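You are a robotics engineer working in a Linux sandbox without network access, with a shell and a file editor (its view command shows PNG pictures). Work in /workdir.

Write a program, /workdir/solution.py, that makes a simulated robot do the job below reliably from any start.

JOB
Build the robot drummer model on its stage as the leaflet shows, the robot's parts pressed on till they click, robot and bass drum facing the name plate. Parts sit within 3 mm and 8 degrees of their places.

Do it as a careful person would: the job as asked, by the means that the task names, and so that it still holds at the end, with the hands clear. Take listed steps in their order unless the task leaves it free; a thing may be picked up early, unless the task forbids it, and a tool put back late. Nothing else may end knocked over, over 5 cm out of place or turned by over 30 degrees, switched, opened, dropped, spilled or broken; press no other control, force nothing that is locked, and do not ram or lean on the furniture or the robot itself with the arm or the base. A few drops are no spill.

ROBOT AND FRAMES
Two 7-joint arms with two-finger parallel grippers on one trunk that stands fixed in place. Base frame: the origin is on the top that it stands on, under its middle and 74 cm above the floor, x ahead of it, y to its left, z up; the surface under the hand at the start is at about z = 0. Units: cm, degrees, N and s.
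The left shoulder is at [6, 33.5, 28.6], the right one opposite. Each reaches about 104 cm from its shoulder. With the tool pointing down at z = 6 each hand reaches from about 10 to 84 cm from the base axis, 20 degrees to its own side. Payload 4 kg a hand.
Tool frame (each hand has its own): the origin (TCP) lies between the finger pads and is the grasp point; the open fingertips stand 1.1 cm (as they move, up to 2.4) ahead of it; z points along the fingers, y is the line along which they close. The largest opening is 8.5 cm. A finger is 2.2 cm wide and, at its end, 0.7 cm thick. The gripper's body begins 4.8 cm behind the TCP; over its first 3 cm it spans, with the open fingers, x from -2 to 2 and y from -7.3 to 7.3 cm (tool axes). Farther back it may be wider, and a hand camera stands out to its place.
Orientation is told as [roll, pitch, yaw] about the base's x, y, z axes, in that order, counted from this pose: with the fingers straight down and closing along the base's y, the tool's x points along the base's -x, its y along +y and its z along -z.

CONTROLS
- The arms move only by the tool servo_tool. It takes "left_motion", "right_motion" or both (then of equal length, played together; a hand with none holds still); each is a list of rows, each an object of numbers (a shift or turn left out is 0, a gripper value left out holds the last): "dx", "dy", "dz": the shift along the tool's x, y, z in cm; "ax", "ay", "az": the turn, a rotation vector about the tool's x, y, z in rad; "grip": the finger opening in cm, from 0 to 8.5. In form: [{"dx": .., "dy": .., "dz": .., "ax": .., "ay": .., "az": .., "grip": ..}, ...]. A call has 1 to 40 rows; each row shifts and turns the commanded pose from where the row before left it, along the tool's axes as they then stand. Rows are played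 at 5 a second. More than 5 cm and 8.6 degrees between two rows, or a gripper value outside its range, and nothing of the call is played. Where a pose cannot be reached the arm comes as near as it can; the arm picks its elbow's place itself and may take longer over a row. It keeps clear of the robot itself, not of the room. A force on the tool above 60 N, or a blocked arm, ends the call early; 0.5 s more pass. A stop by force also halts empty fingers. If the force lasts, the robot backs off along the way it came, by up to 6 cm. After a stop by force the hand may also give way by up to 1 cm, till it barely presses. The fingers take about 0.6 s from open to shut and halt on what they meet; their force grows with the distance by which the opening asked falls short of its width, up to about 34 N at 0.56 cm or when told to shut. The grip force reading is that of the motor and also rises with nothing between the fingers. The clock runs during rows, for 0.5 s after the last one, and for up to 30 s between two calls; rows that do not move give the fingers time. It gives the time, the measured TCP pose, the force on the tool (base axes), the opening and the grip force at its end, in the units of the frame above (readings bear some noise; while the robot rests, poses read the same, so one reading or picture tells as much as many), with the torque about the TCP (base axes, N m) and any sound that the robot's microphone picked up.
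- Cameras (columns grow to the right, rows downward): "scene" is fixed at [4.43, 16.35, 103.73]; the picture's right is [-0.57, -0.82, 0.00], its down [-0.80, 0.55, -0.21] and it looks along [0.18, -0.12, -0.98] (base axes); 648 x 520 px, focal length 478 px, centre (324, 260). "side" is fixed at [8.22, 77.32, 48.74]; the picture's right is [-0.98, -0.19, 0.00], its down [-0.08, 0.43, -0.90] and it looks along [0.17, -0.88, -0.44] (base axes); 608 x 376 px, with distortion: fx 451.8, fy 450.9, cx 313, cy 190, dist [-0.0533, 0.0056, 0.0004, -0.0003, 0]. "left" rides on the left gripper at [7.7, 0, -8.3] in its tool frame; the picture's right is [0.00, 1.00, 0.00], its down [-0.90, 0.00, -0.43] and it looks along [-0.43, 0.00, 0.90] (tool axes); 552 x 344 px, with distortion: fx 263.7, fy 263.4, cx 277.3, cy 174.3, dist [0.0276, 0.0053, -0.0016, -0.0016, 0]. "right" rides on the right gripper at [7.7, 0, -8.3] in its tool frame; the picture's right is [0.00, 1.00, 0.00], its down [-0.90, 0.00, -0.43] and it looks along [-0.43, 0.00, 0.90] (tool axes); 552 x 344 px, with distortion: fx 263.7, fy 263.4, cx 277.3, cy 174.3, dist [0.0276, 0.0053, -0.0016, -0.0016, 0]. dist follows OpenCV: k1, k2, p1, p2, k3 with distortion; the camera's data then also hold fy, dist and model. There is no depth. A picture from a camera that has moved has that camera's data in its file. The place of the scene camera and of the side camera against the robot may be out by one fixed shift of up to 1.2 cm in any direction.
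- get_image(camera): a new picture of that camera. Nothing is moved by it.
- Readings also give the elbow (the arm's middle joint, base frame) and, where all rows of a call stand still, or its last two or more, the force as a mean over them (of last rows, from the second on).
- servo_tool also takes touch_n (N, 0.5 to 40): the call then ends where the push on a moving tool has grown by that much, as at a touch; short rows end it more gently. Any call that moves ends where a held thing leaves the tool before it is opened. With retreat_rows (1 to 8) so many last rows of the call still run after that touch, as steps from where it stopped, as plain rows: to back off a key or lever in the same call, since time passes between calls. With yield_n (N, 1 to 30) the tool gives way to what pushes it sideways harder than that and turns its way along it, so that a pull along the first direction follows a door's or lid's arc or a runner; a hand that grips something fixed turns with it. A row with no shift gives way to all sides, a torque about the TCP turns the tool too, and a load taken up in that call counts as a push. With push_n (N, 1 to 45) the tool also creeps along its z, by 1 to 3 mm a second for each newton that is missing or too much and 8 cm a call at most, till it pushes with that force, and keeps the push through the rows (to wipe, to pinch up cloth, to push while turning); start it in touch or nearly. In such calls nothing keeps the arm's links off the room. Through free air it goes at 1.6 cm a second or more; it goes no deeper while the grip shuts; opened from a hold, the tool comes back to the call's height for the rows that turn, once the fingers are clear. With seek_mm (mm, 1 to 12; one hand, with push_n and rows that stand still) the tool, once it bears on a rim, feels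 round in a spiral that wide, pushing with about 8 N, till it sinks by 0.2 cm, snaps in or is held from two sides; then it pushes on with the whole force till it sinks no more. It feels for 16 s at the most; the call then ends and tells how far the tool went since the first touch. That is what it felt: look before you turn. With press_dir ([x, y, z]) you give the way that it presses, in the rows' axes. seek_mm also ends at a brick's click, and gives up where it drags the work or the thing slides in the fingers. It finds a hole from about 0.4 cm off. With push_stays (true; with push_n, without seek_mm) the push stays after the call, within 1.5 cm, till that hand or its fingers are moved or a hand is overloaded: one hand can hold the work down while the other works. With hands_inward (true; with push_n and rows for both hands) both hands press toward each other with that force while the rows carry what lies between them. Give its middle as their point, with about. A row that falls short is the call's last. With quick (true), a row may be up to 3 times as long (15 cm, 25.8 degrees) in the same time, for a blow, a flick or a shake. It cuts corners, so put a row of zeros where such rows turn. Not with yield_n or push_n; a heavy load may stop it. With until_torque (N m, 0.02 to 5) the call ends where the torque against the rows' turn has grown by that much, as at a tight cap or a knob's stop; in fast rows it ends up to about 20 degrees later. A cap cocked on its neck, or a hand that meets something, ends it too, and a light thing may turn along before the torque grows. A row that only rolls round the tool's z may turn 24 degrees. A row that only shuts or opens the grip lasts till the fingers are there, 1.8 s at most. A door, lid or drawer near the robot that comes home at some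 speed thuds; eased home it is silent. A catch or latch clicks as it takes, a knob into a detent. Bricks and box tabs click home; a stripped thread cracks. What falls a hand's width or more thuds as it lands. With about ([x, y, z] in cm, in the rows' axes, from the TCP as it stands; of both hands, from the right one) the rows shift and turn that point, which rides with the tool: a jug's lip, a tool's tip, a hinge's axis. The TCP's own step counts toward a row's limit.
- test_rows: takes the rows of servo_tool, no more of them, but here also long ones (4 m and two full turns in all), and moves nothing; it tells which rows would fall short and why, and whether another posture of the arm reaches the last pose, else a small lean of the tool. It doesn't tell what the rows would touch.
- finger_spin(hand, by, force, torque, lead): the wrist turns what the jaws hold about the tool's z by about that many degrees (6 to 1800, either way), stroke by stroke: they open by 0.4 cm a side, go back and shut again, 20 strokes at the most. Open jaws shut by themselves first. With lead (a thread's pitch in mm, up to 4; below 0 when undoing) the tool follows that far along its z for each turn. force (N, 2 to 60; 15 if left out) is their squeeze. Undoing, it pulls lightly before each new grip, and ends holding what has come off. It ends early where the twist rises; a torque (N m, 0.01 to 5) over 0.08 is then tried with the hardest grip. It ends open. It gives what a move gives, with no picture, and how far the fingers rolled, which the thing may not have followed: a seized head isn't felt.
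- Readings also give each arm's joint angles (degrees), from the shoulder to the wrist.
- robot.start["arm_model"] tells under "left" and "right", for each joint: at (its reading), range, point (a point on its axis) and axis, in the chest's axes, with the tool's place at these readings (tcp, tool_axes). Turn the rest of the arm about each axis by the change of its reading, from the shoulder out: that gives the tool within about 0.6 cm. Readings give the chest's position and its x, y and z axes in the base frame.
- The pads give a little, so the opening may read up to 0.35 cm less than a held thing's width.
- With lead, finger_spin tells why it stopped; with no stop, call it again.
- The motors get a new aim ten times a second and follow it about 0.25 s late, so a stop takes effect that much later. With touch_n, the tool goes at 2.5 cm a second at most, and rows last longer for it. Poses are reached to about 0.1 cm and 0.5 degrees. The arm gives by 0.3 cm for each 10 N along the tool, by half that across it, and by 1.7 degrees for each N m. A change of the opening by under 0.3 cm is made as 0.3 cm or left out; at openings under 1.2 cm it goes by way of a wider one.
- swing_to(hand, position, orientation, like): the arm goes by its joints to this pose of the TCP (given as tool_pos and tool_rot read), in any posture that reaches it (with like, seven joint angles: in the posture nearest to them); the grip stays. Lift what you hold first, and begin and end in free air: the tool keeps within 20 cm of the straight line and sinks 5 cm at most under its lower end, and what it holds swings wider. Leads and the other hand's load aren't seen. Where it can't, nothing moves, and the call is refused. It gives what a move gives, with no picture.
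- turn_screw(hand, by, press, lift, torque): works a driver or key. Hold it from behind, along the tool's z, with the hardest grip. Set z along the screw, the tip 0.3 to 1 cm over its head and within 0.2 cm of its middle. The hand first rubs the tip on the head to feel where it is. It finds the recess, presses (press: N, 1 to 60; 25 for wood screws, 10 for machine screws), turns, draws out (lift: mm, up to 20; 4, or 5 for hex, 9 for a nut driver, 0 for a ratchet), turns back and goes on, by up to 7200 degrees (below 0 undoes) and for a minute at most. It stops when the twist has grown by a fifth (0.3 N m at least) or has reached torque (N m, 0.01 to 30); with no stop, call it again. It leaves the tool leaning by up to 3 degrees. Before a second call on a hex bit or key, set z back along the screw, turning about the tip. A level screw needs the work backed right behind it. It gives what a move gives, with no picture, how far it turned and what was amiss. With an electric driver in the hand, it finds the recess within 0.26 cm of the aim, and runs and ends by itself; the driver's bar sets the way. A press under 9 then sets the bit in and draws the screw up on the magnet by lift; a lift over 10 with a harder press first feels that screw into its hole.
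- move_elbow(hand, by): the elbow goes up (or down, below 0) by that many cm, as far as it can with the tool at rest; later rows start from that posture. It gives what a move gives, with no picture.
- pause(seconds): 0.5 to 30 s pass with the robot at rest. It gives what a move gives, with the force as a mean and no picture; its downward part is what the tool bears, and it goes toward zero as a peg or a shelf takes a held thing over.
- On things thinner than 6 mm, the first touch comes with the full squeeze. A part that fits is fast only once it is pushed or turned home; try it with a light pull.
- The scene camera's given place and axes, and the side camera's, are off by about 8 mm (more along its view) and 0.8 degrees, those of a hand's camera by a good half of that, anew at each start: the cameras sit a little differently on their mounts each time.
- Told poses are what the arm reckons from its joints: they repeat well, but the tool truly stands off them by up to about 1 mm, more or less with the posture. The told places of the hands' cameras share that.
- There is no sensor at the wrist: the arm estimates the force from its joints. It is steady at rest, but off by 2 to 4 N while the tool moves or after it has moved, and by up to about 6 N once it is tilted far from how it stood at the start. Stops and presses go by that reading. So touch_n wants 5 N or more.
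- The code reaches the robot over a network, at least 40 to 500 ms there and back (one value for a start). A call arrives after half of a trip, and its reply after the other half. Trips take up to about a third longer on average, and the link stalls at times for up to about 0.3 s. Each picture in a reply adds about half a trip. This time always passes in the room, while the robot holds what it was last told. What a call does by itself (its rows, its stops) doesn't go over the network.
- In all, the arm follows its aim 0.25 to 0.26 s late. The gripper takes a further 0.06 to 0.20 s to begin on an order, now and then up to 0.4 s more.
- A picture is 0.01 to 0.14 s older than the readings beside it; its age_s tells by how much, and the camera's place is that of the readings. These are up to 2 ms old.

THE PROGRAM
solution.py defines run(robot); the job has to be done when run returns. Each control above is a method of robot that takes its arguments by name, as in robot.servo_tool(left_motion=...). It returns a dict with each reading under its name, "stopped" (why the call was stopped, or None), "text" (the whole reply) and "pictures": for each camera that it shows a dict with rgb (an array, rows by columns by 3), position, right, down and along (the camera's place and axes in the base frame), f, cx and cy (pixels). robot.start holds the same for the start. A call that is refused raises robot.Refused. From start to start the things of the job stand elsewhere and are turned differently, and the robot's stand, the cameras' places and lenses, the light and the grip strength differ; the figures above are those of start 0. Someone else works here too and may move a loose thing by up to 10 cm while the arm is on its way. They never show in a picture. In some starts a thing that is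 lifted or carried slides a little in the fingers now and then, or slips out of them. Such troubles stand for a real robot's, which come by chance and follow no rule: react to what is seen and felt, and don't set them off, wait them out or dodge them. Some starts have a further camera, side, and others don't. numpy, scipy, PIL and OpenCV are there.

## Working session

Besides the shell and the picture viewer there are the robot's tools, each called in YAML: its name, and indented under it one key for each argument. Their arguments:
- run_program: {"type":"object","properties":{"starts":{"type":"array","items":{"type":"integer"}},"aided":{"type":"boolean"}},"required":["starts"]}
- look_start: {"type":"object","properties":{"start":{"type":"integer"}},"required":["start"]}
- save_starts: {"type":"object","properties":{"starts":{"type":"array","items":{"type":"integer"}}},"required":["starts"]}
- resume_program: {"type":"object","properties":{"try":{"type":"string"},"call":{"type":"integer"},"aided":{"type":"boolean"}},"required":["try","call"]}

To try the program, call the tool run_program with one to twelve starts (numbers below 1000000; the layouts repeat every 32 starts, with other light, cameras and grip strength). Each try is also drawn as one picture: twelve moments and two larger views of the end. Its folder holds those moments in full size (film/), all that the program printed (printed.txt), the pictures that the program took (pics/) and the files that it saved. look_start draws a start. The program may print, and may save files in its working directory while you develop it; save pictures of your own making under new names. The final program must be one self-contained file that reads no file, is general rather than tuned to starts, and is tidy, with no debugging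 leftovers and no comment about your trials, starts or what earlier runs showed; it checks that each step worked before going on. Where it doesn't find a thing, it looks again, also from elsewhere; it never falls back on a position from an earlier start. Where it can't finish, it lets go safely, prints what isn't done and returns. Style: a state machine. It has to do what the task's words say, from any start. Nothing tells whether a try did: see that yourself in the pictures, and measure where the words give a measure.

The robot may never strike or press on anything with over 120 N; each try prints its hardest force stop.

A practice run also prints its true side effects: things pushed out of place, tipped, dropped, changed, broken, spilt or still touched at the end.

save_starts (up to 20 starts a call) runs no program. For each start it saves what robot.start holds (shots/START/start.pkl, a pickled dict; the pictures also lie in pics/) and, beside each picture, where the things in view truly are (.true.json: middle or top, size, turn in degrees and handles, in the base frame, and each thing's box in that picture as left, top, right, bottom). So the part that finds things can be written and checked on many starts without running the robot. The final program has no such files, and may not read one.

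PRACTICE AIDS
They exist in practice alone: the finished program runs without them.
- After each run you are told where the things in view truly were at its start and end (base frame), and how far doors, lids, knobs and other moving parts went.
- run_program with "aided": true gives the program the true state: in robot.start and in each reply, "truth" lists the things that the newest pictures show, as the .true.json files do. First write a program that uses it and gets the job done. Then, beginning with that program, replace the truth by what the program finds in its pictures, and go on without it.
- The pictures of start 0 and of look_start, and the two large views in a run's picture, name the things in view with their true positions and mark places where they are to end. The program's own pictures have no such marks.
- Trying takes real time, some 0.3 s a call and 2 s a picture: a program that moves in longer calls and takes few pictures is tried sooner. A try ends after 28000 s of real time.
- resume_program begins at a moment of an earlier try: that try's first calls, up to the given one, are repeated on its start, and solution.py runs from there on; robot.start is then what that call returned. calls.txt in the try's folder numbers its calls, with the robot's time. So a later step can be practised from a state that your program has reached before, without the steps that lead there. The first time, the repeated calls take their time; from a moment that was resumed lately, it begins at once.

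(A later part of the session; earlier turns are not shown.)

```bash
cd /workdir; cat dev/src/30_vision.py dev/src/60_plans.py; cat dev/log.py
```

```text
# ------------------------------------------------------------------------------------------- pictures

# Per colour class: log red/green, log blue/green and log brightness against the board, and their spreads.
PALETTE = np.array([[-0.45, -0.25, 0.0, 0.09, 0.06, 0.4],
                    [0.2, -0.25, 0.1, 0.07, 0.07, 0.3],
                    [-0.5, 0.25, 0.0, 0.2, 0.1, 0.45],
                    [0.95, -0.05, -0.3, 0.3, 0.12, 0.45],
                    [0.28, -0.9, 0.3, 0.12, 0.35, 0.45],
                    [0.04, -0.12, 0.7, 0.04, 0.05, 0.2],
                    [0.0, -0.01, 0.3, 0.05, 0.05, 0.35],
                    [0.0, 0.0, -0.7, 0.09, 0.08, 0.35]])
# How often a piece of each colour shows as each class.
SHOWS_AS = np.vstack([0.84 * np.eye(8) + 0.02, [0.14, 0.06, 0.02, 0.03, 0.02, 0.15, 0.43, 0.15],
                      [0.05, 0.02, 0.02, 0.02, 0.02, 0.25, 0.52, 0.1],
                      [0.2, 0.08, 0.04, 0.01, 0.3, 0.02, 0.03, 0.32]])
CONTRASTS = np.float32([[0.2, 1, -0.5], [0.25, -1, -0.5], [0.15, 0, 1]])


def camera_pose(data):
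    return pose(data['position'], Rotation.from_matrix(np.array([data['right'], data['down'], data['along']]).T).as_matrix())


def tones(rgb):
    logs = np.log(np.float32(rgb) + 10)
    return np.stack([logs[..., 0] - logs[..., 1], logs[..., 2] - logs[..., 1], np.log(np.float32(rgb).mean(-1) + 10)], -1)


class Picture:
    """A picture from a hand camera, freed of distortion, with the grippers that may hide things in it."""

    def __init__(self, hand, data, screens):
        self.hand, self.screens = hand, screens
        self.told = camera_pose(data)
        self.focal, self.middle = data['f'], np.array([data['cx'], data['cy']])
        self.size = np.array(data['rgb'].shape[1::-1])
        lens = np.array([[data['f'], 0, data['cx']], [0, data.get('fy', data['f']), data['cy']], [0, 0, 1]])
        ideal = np.array([[data['f'], 0, data['cx']], [0, data['f'], data['cy']], [0, 0, 1]])
        maps = cv2.initUndistortRectifyMap(lens, np.array(data.get('dist', [0.0] * 5)), None, ideal, self.size, cv2.CV_32FC1)
        self.rgb = cv2.remap(np.uint8(data['rgb']), *maps, cv2.INTER_CUBIC, borderMode=cv2.BORDER_REPLICATE)

    @property
    def camera(self):
        return self.told @ self.hand.mount

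    def project(self, points, camera=None):
        """Pixels of the points, and whether they are in the picture."""
        camera = self.camera if camera is None else camera
        local = (points - camera[:3, 3]) @ camera[:3, :3]
        pixels = self.focal * local[..., :2] / np.maximum(local[..., 2:], 0.1) + self.middle
        return pixels, (local[..., 2] > 3) & ((pixels > 6) & (pixels < self.size - 7)).all(-1)

    def classes(self):
        """The chance of each colour class at each pixel, in 255ths. The board, if in view, sets the white balance."""
        tone = tones(cv2.GaussianBlur(self.rgb, (3, 3), 0.6))
        board = tone[(np.abs(tone[..., :2] - PALETTE[GREEN, :2]) < (0.2, 0.15)).all(-1)]
        if len(board) > 8000:
            self.hand.tint = np.median(board[:, :2], 0) - PALETTE[GREEN, :2]
        tone -= np.float32([*self.hand.tint, np.median((board if len(board) > 3000 else tone)[..., 2])])
        misfit = np.stack([((tone - row[:3]) ** 2) @ row[3:] ** -2 for row in np.float32(PALETTE)], -1)
        odds = (1 + misfit / 6) ** -4.5 / np.float32(PALETTE[:, 3:].prod(1))
        return np.uint8(255 * odds / odds.sum(-1, keepdims=True) + 0.5)

    def edges(self):
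        """The strength of the edge at each pixel, as a complex number at twice the angle of the edge."""
        channels = np.float32(self.rgb) @ CONTRASTS
        across, down = (ndimage.gaussian_filter(channels, (1, 1, 0), order=order) for order in ((0, 1, 0), (1, 0, 0)))
        power = np.sum(across ** 2 + down ** 2, -1)
        edges = np.stack([down ** 2 - across ** 2, -2 * across * down], -1).sum(-2) / (power + 5)[..., None]
        return (cv2.GaussianBlur(edges, None, 1.2) - 0.7 * cv2.GaussianBlur(edges, None, 8)).view(np.complex64).ravel()


def blocked(origin, points, solids, margin=0.1):
    """Which of the points are hidden from the origin by any of the solids (shape, pose)."""
    hidden = np.zeros(len(points), bool)
    reach, rays = length(points - origin), unit(points - origin)
    for shape, frame in solids:
        towards = carry(frame, shape.centre[None])[0] - origin
        along = rays @ towards
        near = ~hidden & (towards @ towards - along ** 2 < shape.radius ** 2) & (along - shape.radius < reach)
        if near.any():
            hits = shape.hits(carry(inverse(frame), origin[None]), rays[near] @ frame[:3, :3], margin).min(0)
            hidden[near] = hits < reach[near] - 0.3 - 3 * margin
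    return hidden


def outline(picture, camera, shape, frame, solids):
    """Points on the visible edges of a shape: places, outward normals, their pieces and the colours beside them."""
    points, normals, owners, outside = shape.contour(carry(inverse(frame), camera[None, :3, 3])[0])
    points, normals = carry(frame, points), normals @ frame[:3, :3].T
    keep = picture.project(points, camera)[1]
    keep[keep] = ~blocked(camera[:3, 3], points[keep], solids)
    return points[keep], normals[keep], owners[keep], outside[keep]


def find_edges(picture, pixels, normals, inside, outside, reach):
    """Searches along each normal for the edge between the two colours: offsets in pixels, and their weights."""
    steps = np.arange(-reach - 3, reach + 6.1, 0.5)
    grid = np.float32(pixels[:, None] + steps[:, None] * normals[:, None])
    profile = cv2.remap(np.float32(picture.rgb), grid, None, cv2.INTER_CUBIC, borderMode=cv2.BORDER_REPLICATE) @ CONTRASTS
    slope = length(ndimage.gaussian_filter1d(profile, 1.3, axis=1, order=1)) * 2
    column, row = np.clip(np.int32(grid + 0.5), 0, picture.size - 1).transpose(2, 0, 1)
    inner = SHOWS_AS[inside]
    outer = np.where(outside[:, None] < 0, (1 - inner) / 7, SHOWS_AS[outside])
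    belongs = np.einsum('isk,ik->is', picture.classes[row, column] / 255, inner / (inner + outer))
    fall = ndimage.correlate1d(belongs, np.array([1, 1, 2, 2, 1, 0, -1, -2, -2, -1, -1]) / 7, axis=1)
    beyond = ndimage.maximum_filter1d(belongs, 8, axis=1)[:, np.minimum(np.arange(len(steps)) + 9, len(steps) - 1)]
    fall *= 1 - beyond * (outside < 0)[:, None]
    peak = (slope >= np.roll(slope, 1, 1)) & (slope > np.roll(slope, -1, 1)) & (np.abs(steps) <= reach)
    merit = peak * slope / (slope + 6) * np.maximum(0.12 + fall, 0.01)
    best = np.clip((merit / (1 + (steps / reach) ** 2)).argmax(1), 1, len(steps) - 2)
    each = np.arange(len(best))
    before, at, after = (slope[each, best + k] for k in (-1, 0, 1))
    offsets = steps[best] + 0.25 * np.clip((before - after) / (before - 2 * at + after - 1e-6), -1, 1)
    return offsets, np.minimum(merit[each, best] * 2.5, 1)


class Guess:
    """A frame that the pictures are to settle, with how far (cm, degrees) it may be from its likeliest pose."""

    def __init__(self, likeliest, shifts, turns, parent=None, start=None):
        self.parent = parent
        self.first = inverse(parent.pose) @ likeliest if parent else likeliest
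        self.spread = np.r_[np.ones(3) * shifts, np.ones(3) * np.radians(turns)]
        self.change = EYE if start is None else inverse(likeliest) @ start

    @property
    def pose(self):
        return (self.parent.pose if self.parent else EYE) @ self.first @ self.change


def settle(models, pictures, solids, reaches=(6, 4, 3, 2), mounts=None):
    """Moves the guesses till the edges of the models (shape, guess, offset) lie on those in the pictures.

    Each picture's camera may give a little, the last one least; with mounts (a guess for each hand) the mounts give too.
    Returns, for each model and picture, the share of edge points that were found and their number.
    """
    wobbles = [Guess(EYE, 0.04 if picture is pictures[-1] else 0.08, 0.12) for picture in pictures]
    guesses = [guess for _, guess, _ in models] + wobbles + list((mounts or {}).values())
    columns = {guess: slice(6 * i, 6 * i + 6) for i, guess in enumerate(guesses)}
    firmness = np.concatenate([guess.spread for guess in guesses]) ** -2.0
    found, counts = np.zeros((2, len(models), len(pictures)))

    def lever(frame, points, pulls):
        pulls = pulls @ frame[:3, :3]
        return np.c_[pulls, np.cross(carry(inverse(frame), points), pulls)]

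    for reach in reaches:
        rows, gaps, weights = [np.zeros((0, len(firmness)))], [[]], [[]]
        placed = [(shape, guess.pose @ offset) for shape, guess, offset in models]
        for (m, (shape, guess, _)), (p, picture) in itertools.product(enumerate(models), enumerate(pictures)):
            camera = picture.camera @ (mounts[picture.hand].pose if mounts else EYE) @ wobbles[p].pose
            others = [*solids, *picture.screens, *placed[:m], *placed[m + 1:]]
            points, normals, owners, outside = outline(picture, camera, *placed[m], others)
            found[m, p], counts[m, p] = 0, len(points)
            if not len(points):
                continue
            flat = (normals @ camera[:3, :3])[:, :2]
            pixels = picture.project(points, camera)[0]
            offsets, weight = find_edges(picture, pixels, unit(flat), shape.colours[owners], outside, reach)
            pulls = normals * (picture.focal / ((points - camera[:3, 3]) @ camera[:3, 2]) / length(flat))[:, None]
            row = np.zeros((len(points), len(firmness)))
            for moved in filter(None, (guess, guess.parent)):
                row[:, columns[moved]] = lever(moved.pose, points, pulls)
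            for moved in filter(None, (wobbles[p], mounts and mounts[picture.hand])):
                row[:, columns[moved]] = -lever(camera, points, pulls)
            rows.append(row), gaps.append(offsets), weights.append(weight)
            found[m, p] = np.mean(weight * (np.abs(offsets) < 1.2))
        rows, gaps, weights = np.vstack(rows), np.concatenate(gaps), np.concatenate(weights)
        changes = np.concatenate([to_motion(guess.change) for guess in guesses])
        step, scale = np.zeros(len(firmness)), reach
        for _ in range(4):
            weighted = rows.T * weights / (1 + ((gaps - rows @ step) / scale) ** 2)
            step = np.linalg.solve(weighted @ rows + np.diag(firmness), weighted @ gaps - firmness * changes)
            scale = max(scale / 2, reach / 4)
        for guess, span in columns.items():
            guess.change = guess.change @ from_motion(step[span])
    return found, counts


def share(found, counts):
    """The share of all the edge points that were found; it is low where there were few to look for."""
    return np.sum(found * counts) / (np.sum(counts) + 30)


# ---------------------------------------------------------------------------------------------- plans

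PASSING_COST = 5
LEANS = shift(z=1.9) @ turn(X, [0, -12, 12]) @ shift(z=-1.9)  # of the fingers across their pads


class Planner:
    """Chooses grasps that serve both where a part lies and at its seat, if need be by way of the other hand."""

    def __init__(self, cell):
        self.cell, self.random = cell, cell.random

    def costs(self, hand, tools, widths, part, slack=0.0):
        """What it costs to work on a part at each tool pose, and to come and go; inf where that cannot be done."""
        visits = ((tools, 0), (tools, SPARE), (tools @ shift(z=-2.5), SPARE), (tools @ BACK, SPARE), (LIFT @ tools, 0))
        tilt = angle(tools[:, :3, 2], -Z)
        leeway = np.min([hand.leeway(frames) for frames, _ in visits[1:]], 0)
        room = np.where((tilt < 72) & (leeway > 4), 2.0, 0)
        for width, (frames, spare) in itertools.product(np.unique(widths), visits):
            alive = np.flatnonzero((room > 0) & (widths == width))
            room[alive] = np.minimum(room[alive], self.cell.clearance(hand, frames[alive], width + spare, skip=[part]) + slack)
        crossing = np.maximum(10 - hand.side * (tools[:, 1, 3] - 20 * tools[:, 1, 2]), 0)
        costs = (tilt / 40) ** 2 + (crossing / 20) ** 2 + 12 / np.maximum(leeway, 1) + 0.4 / (np.abs(room) + 0.15)
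        return np.where(room > 0, costs, np.inf)

    def table(self, hand, part, frame, lean=EYE, slack=0.0):
        """The costs of all the grasps (turns x grasps) on a part at this pose."""
        grasps, widths, _ = part.kind.grasps
        tools = frame @ part.kind.spins[:, None] @ grasps @ lean
        costs = self.costs(hand, tools.reshape(-1, 4, 4), np.tile(widths, len(tools)), part, slack)
        return costs.reshape(tools.shape[:2])

    def picks(self, part):
        """Ways to pick a part up, the best first: a hand, its grasp, its lean out of that grasp, and the width."""
        grasps, widths, costs = part.kind.grasps
        grasps = (part.kind.spins[:, None] @ grasps).reshape(-1, 4, 4)
        widths = np.tile(widths, len(part.kind.spins))
        at_seat = {hand: self.table(hand, part, part.seat, slack=0.1).min(0) for hand in self.cell.hands}
        for leans in (LEANS[:1], LEANS[1:]):
            tables = [(hand, lean, self.table(hand, part, part.pose, lean) + costs
                       + self.random.random(len(costs)) * part.tries) for hand in at_seat for lean in leans]
            options = [((table + at_seat[hand]).flat[index], hand, lean, index)
                       for hand, lean, table in tables for index in cheapest((table + at_seat[hand]).ravel(), 4)]
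            if min((option[0] for option in options), default=np.inf) > 7 + PASSING_COST:
                for (hand, lean, table), width in itertools.product(tables, np.unique(widths)):
                    for index in cheapest(np.where(widths == width, table.ravel(), np.inf), 4):
                        meetings = self.meetings(hand, part, inverse(grasps[index]), width, at_seat[hand.other])
                        onward = meetings[0][0] if meetings else 30
                        options.append((table.flat[index] + PASSING_COST + onward, hand, lean, index))
            for _, hand, lean, index in sorted(options, key=lambda option: option[0])[:8]:
                yield hand, grasps[index], lean, widths[index]

    def shoves(self, part):
        """Ways to push a part to where it is easier to grip, the best first: a hand, its pose and its stroke."""
        options = []
        for way, hand in itertools.product(turn(Z, np.arange(0, 360, 45))[:, :3, 0], self.cell.hands):
            moved, stroke = pose(2.3 * way) @ part.pose, pose(3 * way)
            if min(gap_between(part.shape, moved[None], *solid)[0] for solid in self.cell.solids([part])) > -0.3:
                tools = self.pokes(hand, part, way)
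                onward = min(30, *((self.table(taker, part, moved) + part.kind.grasps[2]).min() for taker in self.cell.hands))
                costs = self.costs(hand, tools, 0.0, part) + self.costs(hand, stroke @ tools, 0.0, part) + onward
                costs -= 2 * way @ unit(part.centre - (6, np.sign(part.centre[1]) * 33, 0))  # away from the arms' feet
                options += [(costs[index], hand, tools[index], stroke) for index in cheapest(costs, 2)]
        return [option[1:] for option in sorted(options, key=lambda option: option[0])[:6]]

    def pokes(self, hand, part, way):
        """Tool poses that put the shut fingertips low down behind a part, about to meet it if they go this way."""
        count, fingers, skin = 40000, gripper(0), carry(part.pose, part.shape.skin[0])
        tips = self.random.choice(skin, count) + self.random.normal(-1.5 * way, 0.4, (count, 3))
        sways = pose(tips, spin(self.random.normal(size=(count, 3)) * (0.4, 0.4, 0)) @ TOOL_DOWN)
        tools = sways @ turn(Z, self.random.uniform(0, 360, count)) @ shift(z=-fingertip_reach(0))
        heights = np.maximum(self.random.choice([0, BOARD_TOP + 0.12], count), skin[:, 2].min() + 0.25)
        tools[:, 2, 3] += heights - carry(tools, fingers.tips)[..., 2].min(1)
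        tools = tools[hand.leeway(tools) > 6][:8000]
        for step, least, most in ((0 * Z, 0.3, 0.9), (1.4 * way, -9, -0.18), (1.5 * Z, 0.3, 9), (3.5 * Z, 0.5, 9)):
            gaps = fingers.gap(part.shape, inverse(pose(step) @ tools) @ part.pose)
            tools = tools[(gaps > least) & (gaps < most)]
        return tools[:400]

    def seats(self, hand):
        """The tool poses that would put the part in the hand on its seat, the best first."""
        tools = hand.load.seat @ hand.load.kind.spins @ inverse(hand.hold)
        return tools[cheapest(self.costs(hand, tools, hand.width, hand.load, slack=0.2) + 0.2 * hand.effort(tools), 4)]

    def meetings(self, giver, part, hold, width, at_seat):
        """Ways to pass a part on, the best first: cost, the giver's pose, the taker's grasp and its width."""
        taker, (grasps, widths, costs), spins = giver.other, part.kind.grasps, part.kind.spins
        grasps = (spins[:, None] @ grasps).reshape(-1, 4, 4)
        widths, costs = np.tile(widths, len(spins)), np.tile(costs + at_seat, len(spins))
        spread = angle((hold @ grasps)[:, :3, 2], Z)
        costs = np.where((spread > 55) & (spread < 155), costs + ((spread - 95) / 35) ** 2, np.inf)
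        room = np.where(np.isfinite(costs), 1.5, 0)
        for other_width, (opening, spare, back) in itertools.product(np.unique(widths), ((0, SPARE, 0), (SPARE, 0, 0), (0, SPARE, 2.5))):
            mine, theirs = gripper(width + opening), gripper(other_width + spare)
            for first, second, flip in ((mine, theirs, False), (theirs, mine, True)):
                alive = np.flatnonzero((room > 0.25) & (widths == other_width))
                between = hold @ grasps[alive] @ shift(z=-back)
                room[alive] = np.minimum(room[alive], first.gap(second, inverse(between) if flip else between))
        costs = np.where(room > 0.25, costs + 1 / np.maximum(room, 0.25), np.inf)
        meetings = []
        for index in cheapest(costs, 3):
            meetings += [(costs[index] + cost, tool, grasps[index], widths[index])
                         for cost, tool in self.meeting_places(giver, part, hold, hold @ grasps[index])]
        return sorted(meetings, key=lambda meeting: meeting[0])

    def meeting_places(self, giver, part, hold, between):
        """Costs and poses of the giver at which both hands can stand, this far apart, in free air."""
        taker, count = giver.other, 3000
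        middle = axes(between[:3, 2] + Z, (between[:3, 2] - Z) * giver.side)
        sways = spin(self.random.normal(size=(count, 3)) * (0.45, 0.45, 0.7))
        tools = pose(self.random.uniform((22, -20, 9), (46, 20, 24), (count, 3)), sways @ axes(-Z, Y) @ middle.T)
        stands = ((giver, tools), (giver, tools @ BACK), (taker, tools @ between), (taker, tools @ between @ BACK))
        leeway = np.min([hand.leeway(frames) for hand, frames in stands], 0)
        costs = np.where(leeway > 5, 15 / np.maximum(leeway, 1) + 0.08 * tools[:, 2, 3], np.inf)
        order = cheapest(costs, 120)
        for hand, frames in stands:
            order = order[self.cell.clearance(hand, frames[order], OPEN, (part.shape, hold) if hand is giver else None, [part]) > 2]
        gaps = length(giver.links(tools[order])[:, :-2, None] - taker.links(tools[order] @ between)[:, None, :-2]).min((1, 2))
        return [(costs[index], tools[index]) for index in order[gaps > 2 * LINK_RADIUS + 5][:2]]

    def presses(self, part):
        """Hands and poses for pressing a part home with the shut fingertips, the best first."""
        leans = (turn(Z, np.arange(0, 360, 30))[:, None] @ turn(Y, [0, -12, 12])).reshape(-1, 4, 4)
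        tools = part.seat @ shift(z=part.kind.crown + 0.4) @ leans @ pose(rotation=TOOL_DOWN) @ shift(z=-fingertip_reach(0))
        costs = np.concatenate([self.costs(hand, tools, 0.0, part) + 0.25 * hand.effort(tools) + angle(tools[:, :3, 2], -Z) / 10
                                for hand in self.cell.hands])
        return [(self.cell.hands[index // len(tools)], tools[index % len(tools)]) for index in cheapest(costs, 5)]

    def rests(self, hand):
        """Tool poses that hold the part just over a free spot of the board, upright if that can be done."""
        part, count = hand.load, 400
        turns = [hand.aim[:3, :3], hand.hold[:3, :3].T, axes(-Z, hand.aim[:3, 0] + 0.1)]
        choice = self.random.integers(3, size=count)
        tools = pose(self.random.uniform((22, -32, 0), (46, 32, 0), (count, 3)), spin(self.random.uniform(-3, 3, (count, 1)) * Z) @ np.array(turns)[choice])
        tools[:, 2, 3] = BOARD_TOP + 0.6 - carry(tools @ hand.hold, part.shape.tips)[..., 2].min(1)
        free = self.cell.clearance(hand, shift(z=2) @ tools, hand.width + SPARE, (part.shape, hand.hold), [part]) > 2.3
        costs = self.costs(hand, tools, hand.width, part) + 0.3 * hand.effort(tools) + 4 * (choice != 1)
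        return tools[cheapest(np.where(free, costs, np.inf), 5)]




# ---- dev only: logging and snapshots
def _snapshot(b,state):
    sc=b.scene;idx=lambda p:None if p is None else sc.parts.index(p)
    plain=lambda o:{k:v for k,v in vars(o).items() if v is None or isinstance(v,(int,float,bool,str,np.ndarray,np.generic))}
    return dict(n=vars(b.cell.robot).get('n',0),state=state,part=idx(b.part),hand=b.hand and b.hand.name,builder={k:v for k,v in plain(b).items() if k not in('part','hand')},
        things=[plain(t) for t in b.cell.things],pictures=[[vars(q).get('n') for q in p.pictures] for p in sc.parts],
        hands=[{**plain(h),'load':idx(h.load)} for h in b.cell.hands],clock=b.cell.reading['clock'])


def _logged(folder='.'):
    f=open(folder+'/log.txt','w');g=open(folder+'/snaps.pkl','wb');np.set_printoptions(precision=2,suppress=True,linewidth=200);st={}
    def log(*a): print('%4.0f #%d'%(st['b'].cell.reading['clock'],vars(st['b'].cell.robot).get('n',0)),*a,file=f,flush=True)
    def wrap(cls,name,before=None,after=None):
        if not hasattr(cls,name): return
        old=getattr(cls,name)
        def new(self,*a,**k):
            if cls is Builder: st['b']=self
            c=before(self,*a,**k) if before else None
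            try: r=old(self,*a,**k)
            except Setback as e:
                if cls is Builder and name.upper() in State.__members__: log('  !!',e)
                raise
            if after: after(self,r,c,*a,**k)
            return r
        setattr(cls,name,new)
    def mo(T): v=to_motion(T);return np.r_[v[:3],np.degrees(v[3:])]
    def enter(b,n):
        pickle.dump(_snapshot(b,n.upper()),g);g.flush()
        if n!='choose': log(n.upper(),b.part.name if b.part else '',b.hand.name if b.hand else '')
    for s in State:
        wrap(Builder,s.name.lower(),lambda b,n=s.name.lower(): enter(b,n))
    wrap(Hand,'picture',None,lambda h,r,c: setattr(r,'n',vars(h.cell.robot).get('n',0)))
    wrap(Builder,'close_on',None,lambda b,r,c,hand,grasp,width,lean=EYE: log('   grip',hand.name+('' if np.allclose(lean,EYE) else '-LEAN'),'at',b.part.pose[:3,3],'g',grasp[:3,3],grasp[:3,2],'w %.2f/%.2f'%(hand.width,width),'tilt %.0f'%angle(hand.tool[:3,2],-Z)))
    wrap(Scene,'locate_load',lambda s,h,*p:h.hold,lambda s,r,c,h,*p: log('   load',r,'%.2f'%st['share'],mo(pose(c[:3,3]*0,c[:3,:3])@inverse(c)@h.hold@pose(rotation=c[:3,:3].T))))
    wrap(Scene,'refine',lambda s,p,q:p.pose,lambda s,r,c,p,q: log('   refine',r,'%.2f'%st['share'],mo(inverse(c)@p.pose)))
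    wrap(Scene,'measure',lambda s,P,Q:(s.stage.pose,st.update(sh=[])),lambda s,r,c,P,Q: log('   measure',len(Q),np.array(st['sh']),'stage',mo(inverse(c[0])@s.stage.pose)[[0,1,5]],*[mo(inverse(p.seat)@p.pose) for p in P]))
    wrap(Scene,'confirm',None,lambda s,r,c,p,*a: log('   confirm',p.name,r,'%.2f'%st['share'],p.certain,mo(p.pose) if p.pose is not None else None) if st['b'].part else None)
    wrap(Scene,'find_parts',None,lambda s,r,c,P,Q: log('   found',[(p.name,p.pose is not None) for p in P if p.pose is None or not p.certain]))
    wrap(Hand,'push',lambda h,*F,**k:h.tool,lambda h,r,c,*F,**k: log('   push',F,k,h.tool[:3,3]-c[:3,3],h.cell.sounds,h.read('contact_force'),'h %.2f'%h.load.misfit[1] if h.load else ''))
    wrap(Hand,'servo',None,lambda h,r,c,*a,**k: r and log('   stop',h.name,r.replace('stopped in ','').replace(': the force on the tool changed by as much as was asked','')[:90 if 'as was asked' not in r else 8],h.tool[:3,3],h.read('contact_force'),'h %.2f'%h.load.misfit[1] if h.load else ''))
    wrap(Cell,'try_to_go',None,lambda s,r,c,h,e,*a: r or log('   no way',h.name,e[:3,3],e[:3,2]))
    wrap(Scene,'watch',None,lambda s,r,c,h: log('   watch',(h.other.tool@h.other.camera)[:3,3]-h.load.seat[:3,3],'own',(h.tool@h.camera)[:3,3]-h.load.seat[:3,3]))
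    old=share
    def sh(*a): v=old(*a);st['share']=v;st.setdefault('sh',[]).append(v);return v
    globals()['share']=sh
    return log


def run(robot):
    log=_logged();b=Builder(Recorder(robot))
    b.run()
    log('END',b.setbacks,time.process_time())
    print('clock %.0f setbacks %d'%(b.cell.reading['clock'],b.setbacks))
```

```bash
cd /workdir; awk -F'#' '{split($2,a," "); if (a[1]>=343 && a[1]<=446) print}' runs/026_start14/log.txt | cut -c1-200
```

```text
 760 #343    measure 2 [0.8  0.54 0.6 ] stage [-0.01 -0.   -0.02] [ 0.04 -0.01 -0.04 -0.37 -0.46  0.  ] [-0.01  0.02  0.02  0.03 -0.   -1.36]
 760 #343 FIND large cymbal's stand left
 760 #343 PICK large cymbal's stand left
 770 #346    refine True 0.43 [ 0.1  -0.03  0.09  0.04 -0.07 -0.  ]
 777 #349    grip left at [33.18 14.63  0.89] g [-0.29 -0.05  6.61] [ 0.25  0.04 -0.97] w 1.16/1.20 tilt 15
 779 #350 CARRY large cymbal's stand left
 779 #351    load True 0.33 [-0.02 -0.06  0.05  1.12 -0.11 -0.37]
 795 #354    watch [-7.02 12.25 15.06] own [ 3.76 -9.25 16.26]
 795 #354 LINE_UP large cymbal's stand left
 795 #356    load True 0.37 [ 0.05  0.12 -0.15 -1.12  0.26  0.28]
 795 #356    measure 2 [0.65 0.38] stage [-0.07 -0.02  0.03] [-0.23 -0.01  3.59  1.11  0.83  0.  ]
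 800 #360    load True 0.35 [-0.03  0.01 -0.05  0.32 -0.61 -0.18]
 800 #360    measure 2 [0.56 0.34] stage [-0.   -0.01 -0.03] [-0.05 -0.02  1.23 -0.32 -0.59  0.  ]
 800 #360 SEAT large cymbal's stand left
 806 #362    stop left row 13 ( [32.3   7.36  9.09] [-0.8  0.8  3.2] h 0.03
 808 #363    push (8,) {} [ 0.01 -0.01  0.  ]  [-1.3  1.3  7.9] h 0.03
 808 #365    load True 0.33 [-0.03 -0.   -0.02  0.12 -0.38 -0.01]
 808 #365    measure 2 [0.54 0.34] stage [ 0.02  0.   -0.  ] [ 0.03 -0.03  0.   -0.36 -0.3   0.  ]
 814 #367 CHECK large cymbal's stand left
 814 #369    measure 2 [0.6  0.45] stage [-0.   -0.   -0.03] [ 0.01 -0.03 -0.01 -0.19  0.11 -0.  ]
 814 #369 FIND small cymbal's stand left
 814 #369 PICK small cymbal's stand left
 836 #374    refine True 0.20 [ 0.1  -0.05  0.06 -0.04 -0.03 -0.  ]
 838 #375    stop right row 1 (r [ 46.38 -17.9   13.34] [ 1.6 -0.6  0.5] 
 839 #376    stop right row 3 (r [ 46.4  -17.87  13.34] [1.5 0.3 0.3] 
 839 #376   !! the fingers met something on the way
 839 #376 RECOVER small cymbal's stand right
 842 #379    measure 2 [0.52] stage [0.14 0.06 0.13]
 842 #379 FIND small cymbal's stand right
 858 #384    confirm small cymbal's stand True 0.47 True [  45.51  -19.5     0.84   -0.01   -0.37 -173.62]
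 858 #384 PICK small cymbal's stand right
 871 #387    refine True 0.49 [ 0.03  0.    0.03 -0.18  0.03 -0.  ]
 878 #390    grip right at [ 45.47 -19.51   0.87] g [0.   0.   7.55] [ 0.  0. -1.] w 1.19/1.20 tilt 0
 880 #391 CARRY small cymbal's stand right
 880 #392    load True 0.30 [-0.02  0.18 -0.01 -0.37  0.18  0.03]
 900 #395    watch [20.53 -5.43 14.27] own [-3.16  6.88 19.45]
 900 #395 LINE_UP small cymbal's stand right
 900 #397    load True 0.27 [ 0.1  -0.05 -0.1   0.34  0.07 -0.06]
 900 #397    measure 2 [0.59 0.27] stage [-0.05 -0.05 -0.06] [-0.05 -0.05  3.71  0.26 -0.65 -0.  ]
 905 #401    load True 0.32 [-0.01  0.04 -0.02 -0.01 -0.13 -0.03]
 905 #401    measure 2 [0.6  0.32] stage [-0.01  0.01 -0.01] [ 0.05  0.01  1.27  0.37 -0.2  -0.  ]
 905 #401 SEAT small cymbal's stand right
 912 #403    stop right row 13 ( [ 32.41 -12.3    9.98] [1.  0.7 0.5] h 0.06
 914 #404    push (8,) {} [ 0.03  0.03 -0.01]  [ 0.  -0.3  8.6] h 0.05
 914 #406    load True 0.27 [-0.03 -0.01 -0.06  0.11 -0.12 -0.  ]
 914 #406    measure 2 [0.58 0.26] stage [0.02 0.01 0.02] [-0.02 -0.01  0.05 -0.06  0.11 -0.  ]
 919 #408 CHECK small cymbal's stand right
 919 #410    measure 2 [0.61 0.38] stage [ 0.   -0.03  0.01] [-0.04  0.01 -0.02 -0.02  0.08 -0.  ]
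 919 #410 FIND large cymbal right
 919 #410 PICK large cymbal right
 930 #414    refine True 0.57 [-0.   -0.01 -0.08  0.08  0.08 -0.  ]
 937 #417    grip left at [20.53 21.58  0.9 ] g [-1.02  0.59  3.28] [ 0.43 -0.25 -0.87] w 1.29/1.30 tilt 30
 939 #418 CARRY large cymbal left
 939 #419    load True 0.56 [-0.17 -0.15 -0.05  1.5  -1.44 -0.65]
 954 #422    watch [-16.87  -0.04  11.56] own [11.73  3.27 10.44]
 954 #422 LINE_UP large cymbal left
 954 #424    load True 0.71 [ 0.13  0.04 -0.09 -0.42  0.92  0.1 ]
 954 #424    measure 2 [0.77 0.69 0.08] stage [-0.01  0.04  0.03] [-0.14  0.11  3.51  1.04  0.46  0.  ] [ 0.01 -0.03 -0.01 -0.19  0.11 -0.  ]
 959 #428    load True 0.38 [-0.02 -0.04 -0.03  0.34  0.1  -0.18]
 959 #428    measure 2 [0.76 0.7  0.08] stage [-0.02 -0.    0.01] [-0.01  0.05  1.27 -0.44  0.37 -0.  ] [ 0.01 -0.03 -0.01 -0.19  0.11 -0.  ]
 959 #428 SEAT large cymbal left
 968 #431    push (8,) {} [-0.01 -0.01 -0.65]  [-0.1 -0.1  2. ] h -1.04
 968 #433    load True 0.70 [-0.01 -0.02 -0.03 -0.03 -0.25 -0.08]
 968 #433    measure 2 [0.74 0.69 0.08] stage [ 0.01 -0.01  0.04] [-0.01  0.02 -1.04  0.03 -0.14 -0.  ] [ 0.01 -0.03 -0.01 -0.19  0.11 -0.  ]
 972 #435 CHECK large cymbal left
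 972 #437    measure 2 [0.69 0.05 0.09] stage [-0.01 -0.04 -0.01] [-0.01  0.02 -1.04  0.03 -0.14 -0.  ] [ 0.01 -0.03 -0.01 -0.19  0.11 -0.  ]
1004 #445    measure 3 [0.77] stage [-0.06  0.06 -0.12]
1004 #445    measure 3 [0.77 0.05 0.05] stage [-0.  0.  0.] [ 0. -0.  0. -0. -0. -0.] [ 0.01 -0.03 -0.01 -0.19  0.11 -0.  ]
1004 #445   !! it does not sit in its place
1004 #445 RECOVER large cymbal left
```

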